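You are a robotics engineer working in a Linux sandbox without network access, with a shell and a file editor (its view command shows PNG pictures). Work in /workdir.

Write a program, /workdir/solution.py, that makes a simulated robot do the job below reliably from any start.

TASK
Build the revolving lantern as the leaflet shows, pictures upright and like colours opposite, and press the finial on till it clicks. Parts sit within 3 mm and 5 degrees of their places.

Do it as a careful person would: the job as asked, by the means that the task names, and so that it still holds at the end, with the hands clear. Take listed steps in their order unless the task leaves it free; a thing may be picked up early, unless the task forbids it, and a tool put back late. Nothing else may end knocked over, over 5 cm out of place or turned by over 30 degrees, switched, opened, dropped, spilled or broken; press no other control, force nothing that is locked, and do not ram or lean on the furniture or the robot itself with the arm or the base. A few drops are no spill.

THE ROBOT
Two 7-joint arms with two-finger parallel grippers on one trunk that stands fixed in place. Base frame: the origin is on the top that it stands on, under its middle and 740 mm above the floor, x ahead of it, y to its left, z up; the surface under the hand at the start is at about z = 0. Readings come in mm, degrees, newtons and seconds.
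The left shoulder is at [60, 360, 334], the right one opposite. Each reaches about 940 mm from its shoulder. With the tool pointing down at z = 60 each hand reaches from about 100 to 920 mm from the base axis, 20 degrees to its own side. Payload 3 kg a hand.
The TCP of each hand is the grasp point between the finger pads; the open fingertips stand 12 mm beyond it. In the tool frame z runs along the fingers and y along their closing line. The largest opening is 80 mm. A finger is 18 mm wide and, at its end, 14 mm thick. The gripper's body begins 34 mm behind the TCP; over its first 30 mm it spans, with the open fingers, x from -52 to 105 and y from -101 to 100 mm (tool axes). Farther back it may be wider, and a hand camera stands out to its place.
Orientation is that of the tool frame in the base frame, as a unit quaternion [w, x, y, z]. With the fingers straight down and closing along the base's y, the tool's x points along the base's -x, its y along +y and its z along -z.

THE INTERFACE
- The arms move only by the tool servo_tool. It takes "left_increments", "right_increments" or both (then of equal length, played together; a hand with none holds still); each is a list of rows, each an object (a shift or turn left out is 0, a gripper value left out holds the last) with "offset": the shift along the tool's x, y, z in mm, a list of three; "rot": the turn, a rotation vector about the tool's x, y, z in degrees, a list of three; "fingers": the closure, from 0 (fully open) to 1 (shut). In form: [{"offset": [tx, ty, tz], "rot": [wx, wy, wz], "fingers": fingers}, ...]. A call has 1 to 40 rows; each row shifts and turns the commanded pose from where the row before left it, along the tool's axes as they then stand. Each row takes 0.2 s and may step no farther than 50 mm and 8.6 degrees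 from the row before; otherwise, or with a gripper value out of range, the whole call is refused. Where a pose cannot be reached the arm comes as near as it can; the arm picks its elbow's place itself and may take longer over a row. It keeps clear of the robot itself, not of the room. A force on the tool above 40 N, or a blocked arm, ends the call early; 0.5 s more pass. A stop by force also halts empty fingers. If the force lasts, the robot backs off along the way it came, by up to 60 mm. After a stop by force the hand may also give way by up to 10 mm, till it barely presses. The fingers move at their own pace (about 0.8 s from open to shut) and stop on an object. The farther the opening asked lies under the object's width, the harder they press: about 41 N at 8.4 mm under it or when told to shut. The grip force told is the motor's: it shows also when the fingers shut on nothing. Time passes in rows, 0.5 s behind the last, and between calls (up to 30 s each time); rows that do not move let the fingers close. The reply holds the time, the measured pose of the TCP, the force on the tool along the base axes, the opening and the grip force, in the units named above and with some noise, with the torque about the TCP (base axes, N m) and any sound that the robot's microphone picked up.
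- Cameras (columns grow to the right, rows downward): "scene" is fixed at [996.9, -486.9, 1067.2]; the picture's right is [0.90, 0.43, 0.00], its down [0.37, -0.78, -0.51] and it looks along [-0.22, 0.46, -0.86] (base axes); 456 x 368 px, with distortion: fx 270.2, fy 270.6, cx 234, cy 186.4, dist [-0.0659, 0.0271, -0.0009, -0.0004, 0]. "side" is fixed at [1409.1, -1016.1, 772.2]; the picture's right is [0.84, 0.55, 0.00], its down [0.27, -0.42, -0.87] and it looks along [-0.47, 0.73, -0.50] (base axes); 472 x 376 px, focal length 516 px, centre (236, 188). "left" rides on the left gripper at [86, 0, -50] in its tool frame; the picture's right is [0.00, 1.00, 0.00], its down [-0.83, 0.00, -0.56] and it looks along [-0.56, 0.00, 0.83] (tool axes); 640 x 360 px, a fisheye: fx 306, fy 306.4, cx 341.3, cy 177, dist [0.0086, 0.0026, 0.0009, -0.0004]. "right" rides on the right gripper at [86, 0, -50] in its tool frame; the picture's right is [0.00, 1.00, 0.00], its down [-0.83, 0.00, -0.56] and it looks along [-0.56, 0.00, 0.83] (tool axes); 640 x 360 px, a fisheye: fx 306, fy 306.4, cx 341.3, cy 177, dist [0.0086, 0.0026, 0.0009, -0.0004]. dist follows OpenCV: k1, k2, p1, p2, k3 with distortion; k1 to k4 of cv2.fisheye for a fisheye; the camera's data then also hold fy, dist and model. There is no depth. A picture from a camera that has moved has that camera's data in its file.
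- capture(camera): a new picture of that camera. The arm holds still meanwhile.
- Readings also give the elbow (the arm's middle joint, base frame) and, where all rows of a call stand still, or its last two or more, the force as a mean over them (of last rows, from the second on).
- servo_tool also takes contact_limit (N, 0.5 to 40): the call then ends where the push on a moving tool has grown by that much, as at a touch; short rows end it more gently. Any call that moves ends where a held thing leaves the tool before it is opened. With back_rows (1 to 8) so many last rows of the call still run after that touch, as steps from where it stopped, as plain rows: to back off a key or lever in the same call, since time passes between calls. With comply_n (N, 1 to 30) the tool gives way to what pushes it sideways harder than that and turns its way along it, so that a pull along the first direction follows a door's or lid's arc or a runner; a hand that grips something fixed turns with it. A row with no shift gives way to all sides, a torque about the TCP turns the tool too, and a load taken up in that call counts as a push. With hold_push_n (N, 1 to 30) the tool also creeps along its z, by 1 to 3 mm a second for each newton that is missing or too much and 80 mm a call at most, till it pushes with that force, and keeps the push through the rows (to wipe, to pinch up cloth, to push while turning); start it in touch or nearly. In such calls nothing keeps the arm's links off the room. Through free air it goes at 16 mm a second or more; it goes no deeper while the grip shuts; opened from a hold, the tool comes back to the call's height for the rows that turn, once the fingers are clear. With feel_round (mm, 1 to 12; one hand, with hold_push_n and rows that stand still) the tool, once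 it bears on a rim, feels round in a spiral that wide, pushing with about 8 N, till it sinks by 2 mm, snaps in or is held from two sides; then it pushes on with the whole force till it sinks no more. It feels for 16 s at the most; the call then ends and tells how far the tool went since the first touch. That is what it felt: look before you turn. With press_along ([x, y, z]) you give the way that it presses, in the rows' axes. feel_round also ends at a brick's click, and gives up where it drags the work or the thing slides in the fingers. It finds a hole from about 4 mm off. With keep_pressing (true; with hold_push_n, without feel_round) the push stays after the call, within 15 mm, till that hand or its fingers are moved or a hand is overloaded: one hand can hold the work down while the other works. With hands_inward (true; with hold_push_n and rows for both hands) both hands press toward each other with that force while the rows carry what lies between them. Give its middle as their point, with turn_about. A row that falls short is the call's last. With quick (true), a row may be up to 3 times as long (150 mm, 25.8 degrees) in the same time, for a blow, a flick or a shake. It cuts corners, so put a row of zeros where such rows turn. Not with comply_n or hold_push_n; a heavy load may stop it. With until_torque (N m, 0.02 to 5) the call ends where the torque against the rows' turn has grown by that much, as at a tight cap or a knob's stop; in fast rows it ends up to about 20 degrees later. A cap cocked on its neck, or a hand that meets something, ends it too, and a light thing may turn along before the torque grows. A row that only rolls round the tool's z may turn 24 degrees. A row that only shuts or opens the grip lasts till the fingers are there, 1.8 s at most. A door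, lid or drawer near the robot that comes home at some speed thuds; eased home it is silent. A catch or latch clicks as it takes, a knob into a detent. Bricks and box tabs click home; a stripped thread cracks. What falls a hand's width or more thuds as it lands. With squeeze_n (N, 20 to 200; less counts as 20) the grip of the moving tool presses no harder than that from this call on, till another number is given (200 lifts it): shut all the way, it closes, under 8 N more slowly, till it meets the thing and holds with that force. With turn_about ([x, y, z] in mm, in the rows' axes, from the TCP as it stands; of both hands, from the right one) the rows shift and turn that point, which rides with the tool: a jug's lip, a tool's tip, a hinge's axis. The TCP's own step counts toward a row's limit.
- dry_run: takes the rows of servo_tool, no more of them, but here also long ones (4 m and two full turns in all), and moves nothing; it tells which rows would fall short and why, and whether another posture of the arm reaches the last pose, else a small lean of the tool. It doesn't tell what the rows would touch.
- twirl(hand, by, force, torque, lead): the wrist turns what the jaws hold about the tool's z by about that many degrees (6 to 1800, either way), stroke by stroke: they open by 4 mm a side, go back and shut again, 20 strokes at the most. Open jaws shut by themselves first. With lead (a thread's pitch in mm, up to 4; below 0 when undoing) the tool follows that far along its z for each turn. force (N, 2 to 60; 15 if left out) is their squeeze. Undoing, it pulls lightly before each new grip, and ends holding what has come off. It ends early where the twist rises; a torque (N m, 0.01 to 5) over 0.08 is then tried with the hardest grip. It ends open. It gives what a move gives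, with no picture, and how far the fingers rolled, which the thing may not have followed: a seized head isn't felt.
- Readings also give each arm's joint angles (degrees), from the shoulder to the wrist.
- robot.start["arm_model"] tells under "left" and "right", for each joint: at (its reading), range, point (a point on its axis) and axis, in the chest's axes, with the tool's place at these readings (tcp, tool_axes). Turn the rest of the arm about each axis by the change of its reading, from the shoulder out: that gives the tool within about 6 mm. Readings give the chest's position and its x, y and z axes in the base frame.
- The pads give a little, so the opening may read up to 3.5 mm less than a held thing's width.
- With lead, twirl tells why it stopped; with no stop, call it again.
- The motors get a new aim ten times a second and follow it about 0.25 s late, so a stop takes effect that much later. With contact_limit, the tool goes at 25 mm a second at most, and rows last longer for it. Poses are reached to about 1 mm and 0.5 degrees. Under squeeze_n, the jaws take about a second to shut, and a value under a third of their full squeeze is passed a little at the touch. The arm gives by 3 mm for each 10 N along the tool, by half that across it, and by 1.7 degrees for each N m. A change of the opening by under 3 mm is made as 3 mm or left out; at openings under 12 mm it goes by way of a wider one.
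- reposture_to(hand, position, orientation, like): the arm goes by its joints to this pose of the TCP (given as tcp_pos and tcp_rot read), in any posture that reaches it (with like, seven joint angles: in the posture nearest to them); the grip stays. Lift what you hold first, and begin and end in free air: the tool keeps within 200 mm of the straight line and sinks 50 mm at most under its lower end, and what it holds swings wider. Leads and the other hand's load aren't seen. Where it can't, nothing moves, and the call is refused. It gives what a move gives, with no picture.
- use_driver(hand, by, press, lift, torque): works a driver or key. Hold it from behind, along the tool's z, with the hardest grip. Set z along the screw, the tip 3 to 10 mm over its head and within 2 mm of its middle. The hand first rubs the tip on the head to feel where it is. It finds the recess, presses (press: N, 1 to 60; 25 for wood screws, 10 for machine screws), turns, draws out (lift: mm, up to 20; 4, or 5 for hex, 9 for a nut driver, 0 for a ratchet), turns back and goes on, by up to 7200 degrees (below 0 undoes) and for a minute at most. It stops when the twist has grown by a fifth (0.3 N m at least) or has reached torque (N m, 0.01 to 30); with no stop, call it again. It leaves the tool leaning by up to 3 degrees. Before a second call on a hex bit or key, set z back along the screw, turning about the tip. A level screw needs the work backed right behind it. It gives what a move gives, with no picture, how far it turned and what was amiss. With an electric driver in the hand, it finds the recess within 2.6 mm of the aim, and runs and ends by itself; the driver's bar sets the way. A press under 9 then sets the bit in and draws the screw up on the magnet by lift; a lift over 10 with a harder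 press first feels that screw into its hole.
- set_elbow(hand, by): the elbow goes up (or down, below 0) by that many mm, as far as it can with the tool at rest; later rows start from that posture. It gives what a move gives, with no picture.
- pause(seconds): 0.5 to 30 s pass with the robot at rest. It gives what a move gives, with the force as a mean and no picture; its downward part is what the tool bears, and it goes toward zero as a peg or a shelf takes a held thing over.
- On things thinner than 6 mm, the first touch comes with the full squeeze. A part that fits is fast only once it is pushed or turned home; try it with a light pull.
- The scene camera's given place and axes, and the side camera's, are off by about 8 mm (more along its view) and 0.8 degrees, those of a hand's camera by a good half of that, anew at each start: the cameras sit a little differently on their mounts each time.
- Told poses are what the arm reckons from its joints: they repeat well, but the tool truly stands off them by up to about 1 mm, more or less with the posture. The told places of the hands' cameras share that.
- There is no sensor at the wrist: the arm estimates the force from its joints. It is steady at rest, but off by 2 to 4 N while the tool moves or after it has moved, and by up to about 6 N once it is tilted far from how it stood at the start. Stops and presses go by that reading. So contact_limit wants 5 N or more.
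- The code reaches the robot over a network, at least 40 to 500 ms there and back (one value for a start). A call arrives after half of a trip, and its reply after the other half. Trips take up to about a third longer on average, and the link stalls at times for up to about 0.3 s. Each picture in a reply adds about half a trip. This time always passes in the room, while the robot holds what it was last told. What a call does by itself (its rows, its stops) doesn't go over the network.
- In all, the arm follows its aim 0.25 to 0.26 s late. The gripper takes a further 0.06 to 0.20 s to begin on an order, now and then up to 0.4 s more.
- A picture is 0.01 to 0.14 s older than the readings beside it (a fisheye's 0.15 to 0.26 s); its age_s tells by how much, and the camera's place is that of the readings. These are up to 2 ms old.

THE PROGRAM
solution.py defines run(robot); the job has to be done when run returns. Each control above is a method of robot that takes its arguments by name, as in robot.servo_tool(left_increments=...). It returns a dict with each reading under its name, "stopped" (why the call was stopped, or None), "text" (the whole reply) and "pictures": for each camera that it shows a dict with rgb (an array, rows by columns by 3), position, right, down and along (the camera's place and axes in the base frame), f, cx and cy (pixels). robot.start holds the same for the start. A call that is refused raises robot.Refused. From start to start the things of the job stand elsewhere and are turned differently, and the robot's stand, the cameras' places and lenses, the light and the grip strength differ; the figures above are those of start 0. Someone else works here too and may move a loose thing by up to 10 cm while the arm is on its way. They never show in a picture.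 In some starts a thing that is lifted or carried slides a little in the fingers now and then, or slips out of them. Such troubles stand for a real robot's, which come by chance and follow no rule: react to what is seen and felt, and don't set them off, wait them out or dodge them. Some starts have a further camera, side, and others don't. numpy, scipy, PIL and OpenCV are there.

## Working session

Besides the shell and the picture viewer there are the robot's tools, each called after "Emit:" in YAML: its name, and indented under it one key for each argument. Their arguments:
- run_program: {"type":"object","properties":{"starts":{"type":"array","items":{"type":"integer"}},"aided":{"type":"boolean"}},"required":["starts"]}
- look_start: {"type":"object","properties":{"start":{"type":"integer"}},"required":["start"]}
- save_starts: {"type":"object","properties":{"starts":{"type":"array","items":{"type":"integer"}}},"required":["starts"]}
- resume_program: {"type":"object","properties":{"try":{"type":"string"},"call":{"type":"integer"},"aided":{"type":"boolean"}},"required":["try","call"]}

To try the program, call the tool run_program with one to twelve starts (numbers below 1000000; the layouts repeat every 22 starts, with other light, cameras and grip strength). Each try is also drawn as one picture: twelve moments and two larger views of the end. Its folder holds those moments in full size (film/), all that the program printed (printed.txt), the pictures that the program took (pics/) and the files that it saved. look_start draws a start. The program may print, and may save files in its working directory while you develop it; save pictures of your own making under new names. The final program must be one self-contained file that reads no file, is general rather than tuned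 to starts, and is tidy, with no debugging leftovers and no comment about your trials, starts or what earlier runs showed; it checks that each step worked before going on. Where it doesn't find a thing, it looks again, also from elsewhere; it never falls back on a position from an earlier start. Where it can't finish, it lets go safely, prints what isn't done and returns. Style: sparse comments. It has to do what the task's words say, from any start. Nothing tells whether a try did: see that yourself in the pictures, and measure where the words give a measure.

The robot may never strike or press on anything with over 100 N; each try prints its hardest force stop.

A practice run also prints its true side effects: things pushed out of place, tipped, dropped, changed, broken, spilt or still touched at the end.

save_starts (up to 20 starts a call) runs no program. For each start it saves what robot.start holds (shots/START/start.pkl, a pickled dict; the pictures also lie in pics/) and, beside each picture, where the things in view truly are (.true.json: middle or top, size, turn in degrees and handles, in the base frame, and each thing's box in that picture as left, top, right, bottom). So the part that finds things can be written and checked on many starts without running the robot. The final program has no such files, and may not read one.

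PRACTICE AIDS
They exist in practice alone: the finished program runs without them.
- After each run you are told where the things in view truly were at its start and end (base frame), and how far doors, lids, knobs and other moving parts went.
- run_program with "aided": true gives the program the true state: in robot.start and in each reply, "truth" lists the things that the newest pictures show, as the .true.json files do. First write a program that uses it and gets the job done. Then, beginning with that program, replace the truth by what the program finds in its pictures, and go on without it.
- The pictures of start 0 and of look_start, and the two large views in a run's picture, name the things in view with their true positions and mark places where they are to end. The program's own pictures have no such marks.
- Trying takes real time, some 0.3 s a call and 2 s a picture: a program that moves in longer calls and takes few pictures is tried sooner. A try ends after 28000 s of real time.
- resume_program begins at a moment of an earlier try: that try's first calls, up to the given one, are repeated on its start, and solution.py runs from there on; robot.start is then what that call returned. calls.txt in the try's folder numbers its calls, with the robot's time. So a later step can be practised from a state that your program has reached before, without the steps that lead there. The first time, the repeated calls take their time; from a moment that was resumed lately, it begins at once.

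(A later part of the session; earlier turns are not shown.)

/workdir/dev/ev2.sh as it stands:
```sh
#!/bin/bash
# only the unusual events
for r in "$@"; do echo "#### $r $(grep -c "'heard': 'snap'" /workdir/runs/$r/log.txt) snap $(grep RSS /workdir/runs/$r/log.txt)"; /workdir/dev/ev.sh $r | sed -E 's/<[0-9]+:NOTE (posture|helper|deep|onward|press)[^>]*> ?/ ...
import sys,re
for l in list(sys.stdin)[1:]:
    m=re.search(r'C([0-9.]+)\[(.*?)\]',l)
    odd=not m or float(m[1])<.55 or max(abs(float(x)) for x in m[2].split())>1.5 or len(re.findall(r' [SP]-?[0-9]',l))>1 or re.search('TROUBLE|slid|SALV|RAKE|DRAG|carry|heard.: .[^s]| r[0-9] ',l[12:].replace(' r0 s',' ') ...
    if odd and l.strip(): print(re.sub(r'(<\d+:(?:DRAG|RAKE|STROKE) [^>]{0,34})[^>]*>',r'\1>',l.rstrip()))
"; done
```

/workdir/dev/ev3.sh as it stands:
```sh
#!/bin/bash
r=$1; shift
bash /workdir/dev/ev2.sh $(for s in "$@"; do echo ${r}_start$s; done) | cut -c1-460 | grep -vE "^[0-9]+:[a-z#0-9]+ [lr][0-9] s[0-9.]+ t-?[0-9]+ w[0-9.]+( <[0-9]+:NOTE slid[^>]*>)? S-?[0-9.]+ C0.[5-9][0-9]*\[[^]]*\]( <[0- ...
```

Emit:
run_program:
  starts: [177,178,179,180,181,182,183,184]

```text
start 177: the program ran to its end; ended at 1382 s after 791 calls; force stops 0; side effects: none; picture: runs/087_start177/film.png
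truly, at the start (base frame, mm): lantern base middle [765.0, -9.0, 11.0], turned 83.0 degrees; lantern light middle [638.0, 83.0, 9.0], turned 44.0 degrees; spindle middle [732.0, 145.0, 47.0], turned 89.0 degrees; paper drum middle [841.0, 147.0, 36.0], turned -82.0 degrees; grooved post middle [733.0, 185.0, 73.0], turned 89.0 degrees; grooved post middle [734.0, 225.0, 73.0], turned 89.0 degrees; grooved post middle [735.0, 265.0, 73.0], turned 89.0 degrees; grooved post middle [736.0, 305.0, 73.0], turned 89.0 degrees; yellow lantern panel middle [852.0, 419.0, 63.0], turned 105.0 degrees; pink lantern panel middle [820.0, 410.0, 63.0], turned 105.0 degrees; yellow lantern panel middle [783.0, 400.0, 63.0], turned 105.0 degrees; pink lantern panel middle [746.0, 391.0, 63.0], turned 105.0 degrees; top frame middle [812.0, -425.0, 14.0], turned -26.0 degrees; lantern roof middle [737.0, -217.0, 31.0], turned 97.0 degrees; finial middle [629.0, -47.0, 9.0], turned -27.0 degrees; beater middle [405.0, -194.0, 63.0], turned -90.0 degrees
truly, at the end (base frame, mm): lantern base middle [725.0, 21.0, 11.0], turned 89.0 degrees; lantern light middle [725.0, 22.0, 27.0], turned 37.0 degrees; spindle middle [725.0, 22.0, 65.0], turned 30.0 degrees; paper drum middle [725.0, 22.0, 87.0], turned -113.0 degrees; grooved post middle [779.0, 74.0, 73.0], turned -1.0 degrees; grooved post middle [673.0, 75.0, 73.0], turned 89.0 degrees; grooved post middle [777.0, -32.0, 73.0], turned 180.0 degrees; grooved post middle [671.0, -31.0, 73.0], turned 89.0 degrees; yellow lantern panel middle [778.0, 21.0, 73.0], turned 89.0 degrees; pink lantern panel middle [725.0, 75.0, 73.0], turned 179.0 degrees; yellow lantern panel middle [672.0, 22.0, 73.0], turned 89.0 degrees; pink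 lantern panel middle [724.0, -31.0, 73.0], turned -1.0 degrees; top frame middle [726.0, 22.0, 134.0], turned -91.0 degrees; lantern roof middle [726.0, 21.0, 163.0], turned 89.0 degrees; finial middle [726.0, 21.0, 201.0], turned -106.0 degrees; lantern leaflet middle [539.0, -380.0, 133.0], turned 89.0 degrees
The lantern is built.

start 178: the program ran to its end; ended at 616 s after 347 calls; force stops 0; side effects: none; picture: runs/087_start178/film.png
truly, at the start (base frame, mm): lantern base middle [687.0, -78.0, 11.0], turned 96.0 degrees; lantern light middle [847.0, -47.0, 9.0], turned -130.0 degrees; spindle middle [728.0, 48.0, 47.0], turned 98.0 degrees; paper drum middle [868.0, 45.0, 36.0], turned -163.0 degrees; grooved post middle [723.0, 88.0, 73.0], turned 98.0 degrees; grooved post middle [717.0, 127.0, 73.0], turned 98.0 degrees; grooved post middle [712.0, 167.0, 73.0], turned 98.0 degrees; grooved post middle [707.0, 207.0, 73.0], turned 98.0 degrees; yellow lantern panel middle [859.0, 366.0, 63.0], turned 120.0 degrees; pink lantern panel middle [830.0, 349.0, 63.0], turned 120.0 degrees; yellow lantern panel middle [797.0, 330.0, 63.0], turned 120.0 degrees; pink lantern panel middle [765.0, 311.0, 63.0], turned 120.0 degrees; top frame middle [815.0, -462.0, 14.0], turned 92.0 degrees; lantern roof middle [794.0, -278.0, 31.0], turned 14.0 degrees; finial middle [812.0, -167.0, 9.0], turned 159.0 degrees; gift box leaflet middle [551.0, 720.0, 133.0], turned 90.0 degrees
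truly, at the end (base frame, mm): lantern base middle [688.0, -79.0, 11.0], turned 96.0 degrees; lantern light middle [689.0, -78.0, 27.0], turned 10.0 degrees; spindle middle [689.0, -78.0, 65.0], turned 22.0 degrees; paper drum middle [689.0, -78.0, 87.0], turned 173.0 degrees; grooved post middle [746.0, -126.0, 73.0], turned 95.0 degrees; grooved post middle [758.0, 89.0, 72.0], turned 98.0 degrees; grooved post middle [754.0, 123.0, 70.0], turned 98.0 degrees; grooved post middle [641.0, -137.0, 73.0], turned 6.0 degrees; yellow lantern panel middle [859.0, 366.0, 63.0], turned 120.0 degrees; pink lantern panel middle [830.0, 349.0, 63.0], turned 120.0 degrees; yellow lantern panel middle [797.0, 330.0, 63.0], turned 120.0 degrees; pink lantern panel middle [765.0, 311.0, 63.0], turned 120.0 degrees; top frame middle [815.0, -462.0, 14.0], turned 92.0 degrees; lantern roof middle [794.0, -278.0, 31.0], turned 14.0 degrees; finial middle [546.0, -138.0, 9.0], turned 84.0 degrees; lantern leaflet middle [545.0, -458.0, 133.0], turned 91.0 degrees
Not finished, since the post is nowhere to be seen. Not built in: post, panel, frame, roof, finial.

start 179: the program ran to its end; ended at 1417 s after 820 calls; force stops 0; side effects: none; picture: runs/087_start179/film.png
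truly, at the start (base frame, mm): lantern base middle [647.0, -55.0, 11.0], turned -116.0 degrees; lantern light middle [641.0, 100.0, 9.0], turned -115.0 degrees; spindle middle [733.0, 87.0, 47.0], turned 94.0 degrees; paper drum middle [860.0, 329.0, 36.0], turned 173.0 degrees; grooved post middle [730.0, 127.0, 73.0], turned 94.0 degrees; grooved post middle [727.0, 167.0, 73.0], turned 94.0 degrees; grooved post middle [725.0, 207.0, 73.0], turned 94.0 degrees; grooved post middle [722.0, 247.0, 73.0], turned 94.0 degrees; yellow lantern panel middle [886.0, 430.0, 63.0], turned 89.0 degrees; pink lantern panel middle [852.0, 431.0, 63.0], turned 89.0 degrees; yellow lantern panel middle [814.0, 431.0, 63.0], turned 89.0 degrees; pink lantern panel middle [776.0, 432.0, 63.0], turned 89.0 degrees; top frame middle [752.0, -344.0, 18.0], turned -176.0 degrees; lantern roof middle [842.0, -157.0, 31.0], turned -12.0 degrees; finial middle [834.0, 57.0, 9.0], turned -19.0 degrees; beater middle [405.0, -194.0, 63.0], turned -90.0 degrees
truly, at the end (base frame, mm): lantern base middle [647.0, -56.0, 11.0], turned -117.0 degrees; lantern light middle [647.0, -55.0, 27.0], turned -32.0 degrees; spindle middle [647.0, -55.0, 65.0], turned 93.0 degrees; paper drum middle [648.0, -55.0, 87.0], turned -136.0 degrees; grooved post middle [719.0, -32.0, 73.0], turned 63.0 degrees; grooved post middle [575.0, -79.0, 73.0], turned 63.0 degrees; grooved post middle [670.0, -127.0, 73.0], turned 63.0 degrees; grooved post middle [623.0, 16.0, 73.0], turned 63.0 degrees; yellow lantern panel middle [623.0, -103.0, 73.0], turned 153.0 degrees; pink lantern panel middle [599.0, -32.0, 73.0], turned -117.0 degrees; yellow lantern panel middle [672.0, -8.0, 73.0], turned 153.0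 degrees; pink lantern panel middle [694.0, -80.0, 73.0], turned 63.0 degrees; top frame middle [647.0, -55.0, 134.0], turned -117.0 degrees; lantern roof middle [647.0, -55.0, 163.0], turned -27.0 degrees; finial middle [647.0, -55.0, 201.0], turned 138.0 degrees; lantern leaflet middle [546.0, -381.0, 133.0], turned 87.0 degrees
The lantern is built.

start 180: the program ran to its end; ended at 1161 s after 724 calls; force stops 0; side effects: none; picture: runs/087_start180/film.png
truly, at the start (base frame, mm): lantern base middle [573.0, -8.0, 11.0], turned -100.0 degrees; lantern light middle [824.0, -20.0, 9.0], turned -155.0 degrees; spindle middle [731.0, 84.0, 47.0], turned 83.0 degrees; paper drum middle [854.0, 73.0, 36.0], turned 127.0 degrees; grooved post middle [736.0, 124.0, 73.0], turned 83.0 degrees; grooved post middle [741.0, 164.0, 73.0], turned 83.0 degrees; grooved post middle [745.0, 203.0, 73.0], turned 83.0 degrees; grooved post middle [750.0, 243.0, 73.0], turned 83.0 degrees; yellow lantern panel middle [823.0, 345.0, 63.0], turned 97.0 degrees; pink lantern panel middle [790.0, 341.0, 63.0], turned 97.0 degrees; yellow lantern panel middle [752.0, 336.0, 63.0], turned 97.0 degrees; pink lantern panel middle [714.0, 331.0, 63.0], turned 97.0 degrees; top frame middle [828.0, -411.0, 17.0], turned -92.0 degrees; lantern roof middle [788.0, -222.0, 31.0], turned 60.0 degrees; finial middle [716.0, -29.0, 9.0], turned -152.0 degrees; gift box leaflet middle [551.0, 770.0, 133.0], turned 90.0 degrees
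truly, at the end (base frame, mm): lantern base middle [574.0, -10.0, 11.0], turned -100.0 degrees; lantern light middle [574.0, -9.0, 27.0], turned -90.0 degrees; spindle middle [574.0, -9.0, 65.0], turned 35.0 degrees; paper drum middle [574.0, -9.0, 87.0], turned 93.0 degrees; grooved post middle [532.0, 52.0, 73.0], turned -11.0 degrees; grooved post middle [513.0, -52.0, 73.0], turned -11.0 degrees; grooved post middle [617.0, -71.0, 73.0], turned 170.0 degrees; grooved post middle [636.0, 33.0, 73.0], turned 80.0 degrees; yellow lantern panel middle [584.0, 42.0, 73.0], turned -10.0 degrees; pink lantern panel middle [626.0, -18.0, 73.0], turned -100.0 degrees; yellow lantern panel middle [566.0, -62.0, 73.0], turned -10.0 degrees; pink lantern panel middle [522.0, 0.0, 73.0], turned -100.0 degrees; top frame middle [575.0, -9.0, 134.0], turned -100.0 degrees; lantern roof middle [574.0, -10.0, 163.0], turned 80.0 degrees; finial middle [574.0, -10.0, 201.0], turned -40.0 degrees; lantern leaflet middle [549.0, -423.0, 133.0], turned 90.0 degrees
The lantern is built.

start 181: the program ran to its end; ended at 1133 s after 714 calls; force stops 0; side effects: none; picture: runs/087_start181/film.png
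truly, at the start (base frame, mm): lantern base middle [715.0, -62.0, 11.0], turned 99.0 degrees; lantern light middle [836.0, 76.0, 9.0], turned -2.0 degrees; spindle middle [734.0, 82.0, 47.0], turned 84.0 degrees; paper drum middle [853.0, 189.0, 36.0], turned 49.0 degrees; grooved post middle [738.0, 122.0, 73.0], turned 84.0 degrees; grooved post middle [742.0, 162.0, 73.0], turned 84.0 degrees; grooved post middle [746.0, 202.0, 73.0], turned 84.0 degrees; grooved post middle [750.0, 242.0, 73.0], turned 84.0 degrees; yellow lantern panel middle [846.0, 363.0, 63.0], turned 80.0 degrees; pink lantern panel middle [813.0, 369.0, 63.0], turned 80.0 degrees; yellow lantern panel middle [776.0, 376.0, 63.0], turned 80.0 degrees; pink lantern panel middle [738.0, 382.0, 63.0], turned 80.0 degrees; top frame middle [800.0, -457.0, 18.0], turned 33.0 degrees; lantern roof middle [821.0, -245.0, 31.0], turned 123.0 degrees; finial middle [854.0, -28.0, 9.0], turned -72.0 degrees; xylophone leaflet middle [559.0, 330.0, 133.0], turned -90.0 degrees
truly, at the end (base frame, mm): lantern base middle [716.0, -62.0, 11.0], turned 99.0 degrees; lantern light middle [717.0, -62.0, 27.0], turned -41.0 degrees; spindle middle [717.0, -62.0, 65.0], turned 113.0 degrees; paper drum middle [717.0, -62.0, 87.0], turned -45.0 degrees; grooved post middle [777.0, -107.0, 73.0], turned 99.0 degrees; grooved post middle [761.0, -2.0, 73.0], turned -171.0 degrees; grooved post middle [672.0, -122.0, 73.0], turned -81.0 degrees; grooved post middle [656.0, -17.0, 73.0], turned 9.0 degrees; yellow lantern panel middle [725.0, -114.0, 73.0], turned 8.0 degrees; pink lantern panel middle [664.0, -70.0, 73.0], turned -81.0 degrees; yellow lantern panel middle [709.0, -9.0, 73.0], turned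 -172.0 degrees; pink lantern panel middle [769.0, -55.0, 73.0], turned 99.0 degrees; top frame middle [717.0, -62.0, 134.0], turned 99.0 degrees; lantern roof middle [718.0, -63.0, 163.0], turned 99.0 degrees; finial middle [718.0, -63.0, 201.0], turned -6.0 degrees; lantern leaflet middle [545.0, -424.0, 133.0], turned 89.0 degrees
The lantern is built.

start 182: the program ran to its end; ended at 1147 s after 652 calls; force stops 0; side effects: none; picture: runs/087_start182/film.png
truly, at the start (base frame, mm): lantern base middle [654.0, 48.0, 11.0], turned 61.0 degrees; lantern light middle [859.0, -20.0, 9.0], turned -86.0 degrees; spindle middle [731.0, 197.0, 47.0], turned 90.0 degrees; paper drum middle [835.0, 261.0, 36.0], turned -163.0 degrees; grooved post middle [731.0, 237.0, 73.0], turned 90.0 degrees; grooved post middle [730.0, 277.0, 73.0], turned 90.0 degrees; grooved post middle [730.0, 317.0, 73.0], turned 90.0 degrees; grooved post middle [730.0, 357.0, 73.0], turned 90.0 degrees; yellow lantern panel middle [849.0, 464.0, 63.0], turned 99.0 degrees; pink lantern panel middle [816.0, 459.0, 63.0], turned 99.0 degrees; yellow lantern panel middle [778.0, 452.0, 63.0], turned 99.0 degrees; pink lantern panel middle [741.0, 446.0, 63.0], turned 99.0 degrees; top frame middle [771.0, -359.0, 14.0], turned 98.0 degrees; lantern roof middle [778.0, -159.0, 31.0], turned 89.0 degrees; finial middle [862.0, 88.0, 9.0], turned -146.0 degrees; lantern leaflet middle [551.0, -330.0, 133.0], turned 90.0 degrees
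truly, at the end (base frame, mm): lantern base middle [655.0, 47.0, 11.0], turned 61.0 degrees; lantern light middle [656.0, 47.0, 27.0], turned 153.0 degrees; spindle middle [656.0, 47.0, 65.0], turned 44.0 degrees; paper drum middle [656.0, 47.0, 87.0], turned -134.0 degrees; grooved post middle [727.0, 67.0, 73.0], turned 60.0 degrees; grooved post middle [584.0, 27.0, 73.0], turned 151.0 degrees; grooved post middle [635.0, 119.0, 73.0], turned -119.0 degrees; grooved post middle [676.0, -25.0, 73.0], turned 61.0 degrees; yellow lantern panel middle [702.0, 22.0, 73.0], turned 61.0 degrees; pink lantern panel middle [630.0, 1.0, 73.0], turned -29.0 degrees; yellow lantern panel middle [610.0, 72.0, 73.0], turned 61.0 degrees; pink lantern panel middle [682.0, 93.0, 73.0], turned 151.0 degrees; top frame middle [656.0, 47.0, 134.0], turned 151.0 degrees; lantern roof middle [656.0, 47.0, 163.0], turned 150.0 degrees; finial middle [656.0, 47.0, 201.0], turned 45.0 degrees; xylophone leaflet middle [559.0, 430.0, 133.0], turned -90.0 degrees
The lantern is built.

start 183: the program ran to its end; ended at 1528 s after 814 calls; force stops 0; side effects: none; picture: runs/087_start183/film.png
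truly, at the start (base frame, mm): lantern base middle [584.0, -95.0, 11.0], turned 8.0 degrees; lantern light middle [890.0, 123.0, 9.0], turned -115.0 degrees; spindle middle [701.0, 46.0, 47.0], turned 89.0 degrees; paper drum middle [911.0, -148.0, 36.0], turned -145.0 degrees; grooved post middle [702.0, 86.0, 73.0], turned 89.0 degrees; grooved post middle [703.0, 126.0, 73.0], turned 89.0 degrees; grooved post middle [703.0, 166.0, 73.0], turned 89.0 degrees; grooved post middle [704.0, 206.0, 73.0], turned 89.0 degrees; yellow lantern panel middle [872.0, 307.0, 63.0], turned 86.0 degrees; pink lantern panel middle [839.0, 310.0, 63.0], turned 86.0 degrees; yellow lantern panel middle [801.0, 312.0, 63.0], turned 86.0 degrees; pink lantern panel middle [763.0, 314.0, 63.0], turned 86.0 degrees; top frame middle [751.0, -462.0, 18.0], turned 64.0 degrees; lantern roof middle [751.0, -154.0, 31.0], turned 98.0 degrees; finial middle [776.0, 0.0, 9.0], turned -17.0 degrees; xylophone leaflet middle [559.0, 280.0, 133.0], turned -90.0 degrees
truly, at the end (base frame, mm): lantern base middle [585.0, -94.0, 11.0], turned 7.0 degrees; lantern light middle [586.0, -94.0, 27.0], turned -136.0 degrees; spindle middle [586.0, -94.0, 65.0], turned 48.0 degrees; paper drum middle [586.0, -95.0, 87.0], turned -35.0 degrees; grooved post middle [539.0, -153.0, 73.0], turned 97.0 degrees; grooved post middle [631.0, -35.0, 73.0], turned 7.0 degrees; grooved post middle [644.0, -140.0, 73.0], turned -173.0 degrees; grooved post middle [526.0, -48.0, 73.0], turned 96.0 degrees; yellow lantern panel middle [637.0, -88.0, 73.0], turned -83.0 degrees; pink lantern panel middle [591.0, -147.0, 73.0], turned -173.0 degrees; yellow lantern panel middle [532.0, -101.0, 73.0], turned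 -83.0 degrees; pink lantern panel middle [578.0, -41.0, 73.0], turned -173.0 degrees; top frame middle [585.0, -94.0, 134.0], turned 96.0 degrees; lantern roof middle [584.0, -95.0, 163.0], turned 6.0 degrees; finial middle [584.0, -95.0, 201.0], turned -157.0 degrees; lantern leaflet middle [541.0, -445.0, 133.0], turned 90.0 degrees
The lantern is built.

start 184: the program ran to its end; ended at 1251 s after 697 calls; force stops 0; side effects: none; picture: runs/087_start184/film.png
truly, at the start (base frame, mm): lantern base middle [622.0, 99.0, 11.0], turned -119.0 degrees; lantern light middle [808.0, 253.0, 9.0], turned 117.0 degrees; spindle middle [706.0, 237.0, 47.0], turned 86.0 degrees; paper drum middle [837.0, 92.0, 36.0], turned -167.0 degrees; grooved post middle [709.0, 277.0, 73.0], turned 86.0 degrees; grooved post middle [712.0, 317.0, 73.0], turned 86.0 degrees; grooved post middle [715.0, 357.0, 73.0], turned 86.0 degrees; grooved post middle [718.0, 397.0, 73.0], turned 86.0 degrees; yellow lantern panel middle [897.0, 399.0, 63.0], turned 92.0 degrees; pink lantern panel middle [863.0, 398.0, 63.0], turned 92.0 degrees; yellow lantern panel middle [825.0, 396.0, 63.0], turned 92.0 degrees; pink lantern panel middle [787.0, 395.0, 63.0], turned 92.0 degrees; top frame middle [779.0, -351.0, 14.0], turned 159.0 degrees; lantern roof middle [796.0, -88.0, 31.0], turned 95.0 degrees; finial middle [749.0, 46.0, 9.0], turned 131.0 degrees; lantern leaflet middle [551.0, -288.0, 133.0], turned 89.0 degrees
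truly, at the end (base frame, mm): lantern base middle [623.0, 99.0, 11.0], turned -119.0 degrees; lantern light middle [624.0, 99.0, 27.0], turned -113.0 degrees; spindle middle [624.0, 99.0, 65.0], turned -141.0 degrees; paper drum middle [624.0, 99.0, 87.0], turned 179.0 degrees; grooved post middle [551.0, 77.0, 73.0], turned 61.0 degrees; grooved post middle [695.0, 120.0, 73.0], turned 60.0 degrees; grooved post middle [602.0, 170.0, 73.0], turned -28.0 degrees; grooved post middle [644.0, 27.0, 73.0], turned 61.0 degrees; yellow lantern panel middle [598.0, 52.0, 73.0], turned -29.0 degrees; pink lantern panel middle [670.0, 73.0, 73.0], turned 61.0 degrees; yellow lantern panel middle [649.0, 145.0, 73.0], turned -28.0 degrees; pink lantern panel middle [576.0, 123.0, 73.0], turned 61.0 degrees; top frame middle [623.0, 99.0, 134.0], turned -118.0 degrees; lantern roof middle [624.0, 99.0, 163.0], turned 61.0 degrees; finial middle [624.0, 99.0, 201.0], turned 78.0 degrees; xylophone leaflet middle [559.0, 480.0, 133.0], turned -90.0 degrees
The lantern is built.
```

```bash
cd /workdir; bash dev/ev3.sh 087 {177..184}; grep -v "^  fit" runs/087_start178/log.txt | tail -130 | cut -c1-230
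```

```text
#### 087_start177 1 snap RSS 895 cpu 344
173:spindle l0 s0.81 t-15 <214:NOTE slid [-0.1 0.8 4.5]> w0.49 <253:NOTE slid [-1.7 -1.7 -4.7]> S0.8 C0.73[-0.3 -0.86 0.19]
1418:panel#1 l3 s0.92 t0 <1458:{'heard': 'thud'}> <1460:TROUBLE the panel slipped out of the fingers> <1699:SALVAGE panel#1 0.097 ('right', 32, 0, array([-30., 0., 110., 180., 0., 0.]> w0.4 S-0.1 C0.81[-0.37 1.97 -0.02]
1915:panel#1 l3 s0.89 t0 w0.27 S108.8 S-0.3 C0.78[-0.05 0.11 -0.2 ]
#### 087_start178 0 snap RSS 418 cpu 136
852:post#2 l0 s0.82 t0 <874:TROUBLE the post slipped out of the fingers>
#### 087_start179 1 snap RSS 673 cpu 318
174:spindle r0 s0.84 t25 w0.36 S0.6 C0.79[-0.44 1.38 2.3 ] <311:TROUBLE the spindle does not sit right> <314:SALVAGE spindle 0.909 ('right', 26, 0, array([ 0., 0., 73., 161., 43., -43.> w0.61 S1.0 C0.64[-0.3 -0.01 0.06]
591:drum l0 s0.62 t-10 w0.93 S1.2 C0.77[1.1 3.94 1.29] <684:TROUBLE the drum does not sit right>
1488:panel#2 l3 s0.92 t0 <1522:TROUBLE the panel could not be reached>
#### 087_start180 1 snap RSS 971 cpu 276
312:drum l0 s0.7 t40 w0.94 S0.6 S0.8 C0.63[-2.62 3.6 1.33] <431:TROUBLE the drum does not sit right>
1232:panel#2 l1 s0.92 t0 <1267:TROUBLE the panel could not be reached>
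#### 087_start181 1 snap RSS 650 cpu 234
<76:RAKE finial 0.10650780666543484 ('right> <98:STROKE 0.1639419332164253 0.1420805236318> w0.41 <198:NOTE slid [-0.5 -3.4 0.2]> S0.8 C0.8[ 0.25 -0.23 0.08] <215:carry> <216:carry>
1893:finial r0 s0.59 t70 w0.27 S1.8 <2065:{'heard': 'snap'}> C0.49[-0.43 0.06 0.28]
#### 087_start182 1 snap RSS 428 cpu 236
#### 087_start183 1 snap RSS 451 cpu 293
<78:carry> <79:carry> <275:RAKE light 0.0463338457445687 ('left', > <299:STROKE 0.20449518056153754 0.124090540900> w0.18 S-0.4 C0.73[-0.19 -0.17 0.17]
644:drum r0 s0.62 t40 w0.8 S1.1 C0.64[-0.11 -0.6 0.87] <745:DRAG post stand post#0 right [36. -1. -> <774:DRAG post stand post#0 left [18. -2. 0.> <789:TROUBLE the post stand is not where it was> <807:DRAG post stand post#0 left [35. 7. 0.]>
1294:panel#0 l0 s0.63 t-5 <1324:TROUBLE the panel could not be reached>
1946:frame r0 s0.93 t0 <1962:TROUBLE the frame slipped out of the fingers>
#### 087_start184 1 snap RSS 778 cpu 293
270:light l0 s0.85 t-10 <278:TROUBLE the light is not where it was>
  [247 443.6] servo r  p[ 746.  -126.   147.1] F[ 0.6 -1.1  1.4] M[-0.1  -0.1  -0.02] g15.4  
  [248 444.9] pause r  p[ 745.9 -125.9  147.2] F[ 0.7 -1.1  1.2] M[-0.1  -0.09 -0.02] g15.4  
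  view 47 right
  view 48 left
  [251 448.7] servo r  p[ 746.9 -125.9  141.6] F[-0.1 -1.5 -0.3] M[-0.01 -0.16  0.05] g15.4  
  [252 450.9] servo r {'contact_limit': 7} p[ 746.3 -126.7  127.9] F[ 1.4 -1.   1.8] M[-0.15 -0.01  0.15] g15.4 stopped in row 6 (right hand): the force on the tool changed by as much as  
  [253 451.9] servo r  p[ 745.7 -126.5  127.8] F[ 2.  -1.6  3.5] M[-0.2  -0.09  0.17] g15.4  
  [254 453.1] pause r  p[ 745.6 -126.5  127.8] F[ 1.9 -1.6  3.5] M[-0.18 -0.11  0.17] g15.4  
  view 49 right
  view 50 left
   SHORT post#0 0.7430986893911324 [-0.49  0.19]
  [257 456.9] servo r  p[ 745.4 -126.3  126.2] F[ 0.9 -0.8  0.6] M[-0.16 -0.05  0.09] g29.4  
  [258 458.5] servo r  p[ 745.6 -126.8  171.2] F[ 0.5 -1.1  1.4] M[-0.02 -0.12 -0.07] g29.4  
  [259 459.7] pause r  p[ 745.7 -126.7  171.1] F[ 0.4 -1.2  1.5] M[-0.02 -0.12 -0.08] g29.4  
  view 51 right
  view 52 left
   CHECK 0.74 [-0.38  0.55 -0.31] 0.2059787591523009
== post3 call 259 t 459.7
PLANS [('post#1', 'l', 1, 0.73), ('post#2', 'l', 0, 0.79), ('post#3', 'l', 2, 0.8)]
JOB post#3 left 2 0.8 tilt -5
  [262 463.2] servo l  p[ 525.9 -125.3  206.7] F[0.  0.6 3.2] M[ 0.33  0.15 -0.06] g30.1  
ROUTE right 25 1
  [263 465.9] repos r  p[ 519.6 -470.   439.7] F[ 0.2 -1.2  0.3] M[0.19 0.09 0.08] g29.4  
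ROUTE left 25 4
  [264 468.8] repos l  p[612.  -45.7 298.4] F[-1.3  0.5  2.2] M[ 0.09  0.02 -0.16] g30.1  
  [265 470.7] repos l  p[723.5 191.7 262.9] F[-1.  -0.8  0.3] M[ 0.02 -0.06  0.14] g30.1  
  [266 472.6] repos l  p[761.2 182.2 227.9] F[-1.2 -0.4  1.4] M[ 0.21 -0.01  0.07] g30.1  
  [267 473.8] repos l  p[743.5 192.3 177.7] F[0.4 0.3 2.4] M[0.13 0.19 0.04] g30.1  
  [268 475.1] pause l  p[743.5 192.3 177.5] F[0.5 0.2 2.5] M[0.12 0.2  0.06] g30.1  
  view 53 left
  [270 477.1] servo l  p[743.  194.  145.8] F[-0.7  0.5  2. ] M[ 0.09 -0.01 -0.16] g30.1  
  [271 479.0] servo l {'contact_limit': 8} p[743.  194.2 117.8] F[ 0.  -0.8  2.5] M[0.31 0.07 0.05] g30.1  
  [272 480.2] servo l  p[743.  194.3 117.9] F[ 0.1 -0.7  2.5] M[0.3  0.07 0.07] g16.0  
  [273 481.9] servo l  p[742.5 193.5 142.3] F[-0.3 -1.2  0.6] M[ 0.31  0.   -0.05] g16.0  
  [274 483.3] servo l  p[742.2 193.7 177.8] F[-1.1 -1.   0.4] M[ 0.24 -0.04 -0.01] g16.0  
ROUTE left 25 4
  [275 486.4] repos l  p[757.1 195.  268.2] F[-1.2  0.5  3. ] M[ 0.25 -0.06 -0.01] g16.0  
  [276 488.4] repos l  p[732.9 154.5 326.3] F[-1.4  0.4  1.5] M[ 0.21  0.02 -0.27] g16.0  
  [277 490.0] repos l  p[681.7   1.1 293.9] F[-0.2  1.1  1.9] M[0.14 0.03 0.09] g16.0  
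  [278 491.6] repos l  p[ 591.9 -128.5  260.6] F[1.8 0.7 2.9] M[ 0.13  0.44 -0.11] g16.0  
  [279 493.0] repos l  p[ 641.1 -135.8  157.6] F[-0.1 -0.1  3.3] M[0.19 0.02 0.01] g16.0  
NOTE witness 0.65 [  82.69 -308.61  116.29]
ROUTE right 25 1
  [280 496.0] repos r  p[ 749.7 -348.5  205.5] F[ 1.3 -1.9  0.8] M[ 0.07 -0.07  0.01] g29.4  
  [281 497.2] pause r  p[ 749.5 -348.6  205.7] F[ 1.4 -1.8  0.9] M[ 0.05 -0.06  0.01] g29.4  
  view 54 left
  view 55 right
  [284 501.2] servo l  p[ 641.8 -136.6  137.4] F[ 0.1 -1.3  2.1] M[ 0.4   0.12 -0.09] g16.0  
  [285 502.4] pause l  p[ 641.7 -136.6  137.6] F[ 0.2 -1.   2.1] M[ 0.36  0.13 -0.13] g16.0  
  view 56 left
  view 57 right
  [288 506.3] servo l  p[ 641.7 -136.3  131.5] F[ 0.1 -1.4  2.2] M[0.19 0.21 0.04] g16.0  
  [289 508.3] servo l {'contact_limit': 7} p[ 642.2 -136.6  117.9] F[-2.4  0.9  8.5] M[0.18 0.19 0.29] g16.0  
  [290 509.5] pause l  p[ 642.3 -136.9  117.9] F[-1.9  0.7  7.9] M[0.16 0.1  0.28] g16.0  
  view 58 left
  view 59 right
   SHORT post#3 0.2888723553080439 [ 0.41 -0.65]
  [293 513.5] servo l  p[ 642.5 -137.   117.8] F[-0.8 -0.1  3. ] M[0.13 0.02 0.25] g30.1  
  [294 515.0] servo l  p[ 642.2 -135.7  159.6] F[-2.1  0.9 -0.2] M[0.   0.11 0.06] g30.1  
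  [295 516.3] pause l  p[ 642.3 -135.8  159.7] F[-2.   0.8  0.1] M[0.04 0.13 0.05] g30.1  
  view 60 left
  view 61 right
   CHECK 0.92 [ 0.17 -0.08  0.03] 0.03684473495988385
== post2 call 295 t 516.3
PLANS [('post#1', 'l', 1, 0.79), ('post#2', 'l', 0, 0.82)]
JOB post#2 left 0 0.82 tilt 0
  [298 519.8] servo l  p[ 642.3 -135.8  159.7] F[-2.   0.9  0.1] M[0.05 0.14 0.06] g30.1  
ROUTE right 25 1
  [299 522.1] repos r  p[ 519.7 -469.9  439.8] F[1.1 0.2 1.3] M[0.   0.04 0.01] g29.4  
ROUTE left 25 3
  [300 523.9] repos l  p[ 658.  -141.1  203.7] F[-1.1 -1.  -0.3] M[ 0.21 -0.05 -0.03] g30.1  
  [301 526.3] repos l  p[723.5 -22.3 209.3] F[-1.  -0.3  0.7] M[ 0.27 -0.07 -0.01] g30.1  
  [302 528.0] repos l  p[766.3 142.3 227.9] F[ 0.2 -1.   1.4] M[ 0.14 -0.07  0.04] g30.1  
  [303 529.2] repos l  p[748.3 153.4 176.5] F[-0.2 -1.2  1.3] M[ 0.26  0.05 -0.09] g30.1  
  [304 530.4] pause l  p[748.4 153.3 176.4] F[-0.1 -1.4  1.7] M[ 0.23  0.1  -0.03] g30.1  
  view 62 left
  [306 532.5] servo l  p[748.4 153.7 145.2] F[-1.1  0.1  3.9] M[ 0.01  0.08 -0.03] g30.1  
  [307 534.5] servo l {'contact_limit': 8} p[749.9 154.4 117.2] F[ 0.6 -1.   2. ] M[0.24 0.27 0.09] g30.1  
  [308 536.4] servo l  p[749.8 154.3 117.2] F[ 0.7 -1.1  2.1] M[0.25 0.27 0.08] g16.0  
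  [309 538.1] servo l  p[750.1 154.6 142.4] F[-0.2 -0.7  0.4] M[ 0.19  0.04 -0.17] g16.0  
  [310 539.7] servo l  p[750.1 155.3 177.4] F[ 0.2 -1.1  1.3] M[0.26 0.07 0.1 ] g0.0 stopped in row 3 (left hand): the held thing left the tool; the commanded p 
TROUBLE the post slipped out of the fingers
  [311 540.8] servo l  p[750.1 155.3 177.3] F[ 0.  -1.2  1.4] M[0.26 0.05 0.1 ] g12.2  
  [312 543.0] servo l  p[750.1 155.3 227.6] F[-0.5  1.2  0.2] M[-0.06  0.11  0.11] g12.2  
  [313 544.2] pause l  p[750.3 155.4 227.4] F[-0.5  1.3  0.1] M[-0.05  0.12  0.09] g12.2  
  view 63 left
ROUTE left 25 1
  [315 546.8] repos l  p[761.  151.3 242.1] F[ 0.2 -0.1 -0.5] M[ 0.16  0.27 -0.16] g12.2  
  [316 549.2] repos l  p[769.7 143.8 261.6] F[-0.8 -0.5  1.2] M[ 0.26 -0.04  0.03] g12.2  
  [317 551.3] repos l  p[778.3 134.5 283.3] F[ 0.1 -0.2 -0.7] M[ 0.07 -0.08 -0.11] g12.2  
  [318 553.6] repos l  p[785.8 122.8 310.6] F[ 0.1 -0.1  1.4] M[ 0.21  0.14 -0.21] g12.2  
  [319 555.7] repos l  p[790.2 110.4 339.9] F[-2.   0.8  0.6] M[ 0.14 -0.06 -0.04] g12.2  
  [320 557.0] pause l  p[790.2 110.3 339.6] F[-1.9  0.7  0.6] M[ 0.12 -0.03 -0.04] g12.2  
  view 64 left
ROUTE left 25 1
  [322 559.5] repos l  p[759.5 136.4 357.2] F[-1.5  0.   0.5] M[ 0.14 -0.23 -0.17] g12.2  
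  [323 561.4] repos l  p[719.5 160.4 379.9] F[1.2 0.3 0. ] M[ 0.15  0.18 -0.06] g12.2  
  [324 562.6] pause l  p[719.6 160.2 379.8] F[1.2 0.3 0. ] M[ 0.14  0.16 -0.03] g12.2  
  view 65 left
ROUTE left 25 1
  [326 565.6] repos l  p[713.7 173.8 382.3] F[0.4 0.2 0.3] M[ 0.1   0.09 -0.23] g12.2  
  [327 567.9] repos l  p[706.7 186.7 386.3] F[-0.5 -1.7  2.4] M[ 0.37 -0.12  0.02] g12.2  
  [328 570.2] repos l  p[700.  199.8 390. ] F[ 0.  -1.6  1.7] M[0.4  0.05 0.09] g12.2  
  [329 571.5] pause l  p[700.  199.8 390. ] F[ 0.  -1.7  1.7] M[0.41 0.08 0.1 ] g12.2  
  view 66 left
ROUTE left 25 1
  [331 574.5] repos l  p[671.2 282.4 412.5] F[ 1.  -1.  -0.4] M[ 0.28  0.14 -0.21] g12.2  
  [332 576.6] repos l  p[630.3 357.5 428.1] F[ 1.9 -1.2  1.2] M[0.3  0.24 0.03] g12.2  
  [333 578.7] repos l  p[578.2 420.  438.4] F[ 0.2 -1.9  1. ] M[0.47 0.01 0.  ] g12.2  
  [334 580.8] repos l  p[519.9 469.6 439.7] F[1.2 0.4 1.2] M[ 0.13  0.17 -0.03] g12.2  
ROUTE right 25 1
  [335 582.8] repos r  p[ 719.8 -158.8  379.7] F[ 0.7 -1.2  1.7] M[ 0.06 -0.02  0.16] g29.4  
  [336 584.0] pause r  p[ 719.6 -159.9  380. ] F[ 0.1 -1.2  1.5] M[ 0.04 -0.07  0.11] g29.4  
  view 67 right
ROUTE right 25 1
  [338 587.2] repos r  p[ 519.6 -470.4  440.3] F[1.  0.1 1.2] M[-0.1   0.09  0.11] g29.4  
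ROUTE left 25 1
  [339 589.5] repos l  p[566.7 405.5 424.2] F[-1.2  0.2  0.7] M[ 0.16 -0.03  0.07] g12.2  
NOTE posture [ 7.  0. -7. -0. -0.  0.  0.]
  [340 591.7] repos l  p[600.5 329.7 400.1] F[ 1.3  0.4 -0.3] M[0.1  0.36 0.12] g12.2  
  [341 593.0] pause l  p[600.4 330.  400. ] F[ 1.2  0.2 -0.2] M[0.11 0.35 0.11] g12.2  
  view 68 left
ROUTE left 25 1
  [343 596.3] repos l  p[667.  398.2 390.4] F[-3.  -1.3  1.7] M[ 0.28 -0.13  0.17] g12.2  
  [344 598.4] repos l  p[719.9 480.  379.9] F[-0.6 -3.   0.9] M[ 0.44 -0.08  0.06] g12.2  
  [345 599.6] pause l  p[719.8 479.8 379.9] F[-0.6 -3.2  0.9] M[ 0.43 -0.09  0.05] g12.2  
  view 69 left
ROUTE left 25 1
  [347 616.2] repos l  p[520.  470.2 440.2] F[ 1.7 -0.1  2.7] M[ 0.21  0.02 -0.07] g12.2  
RSS 418 cpu 136
```

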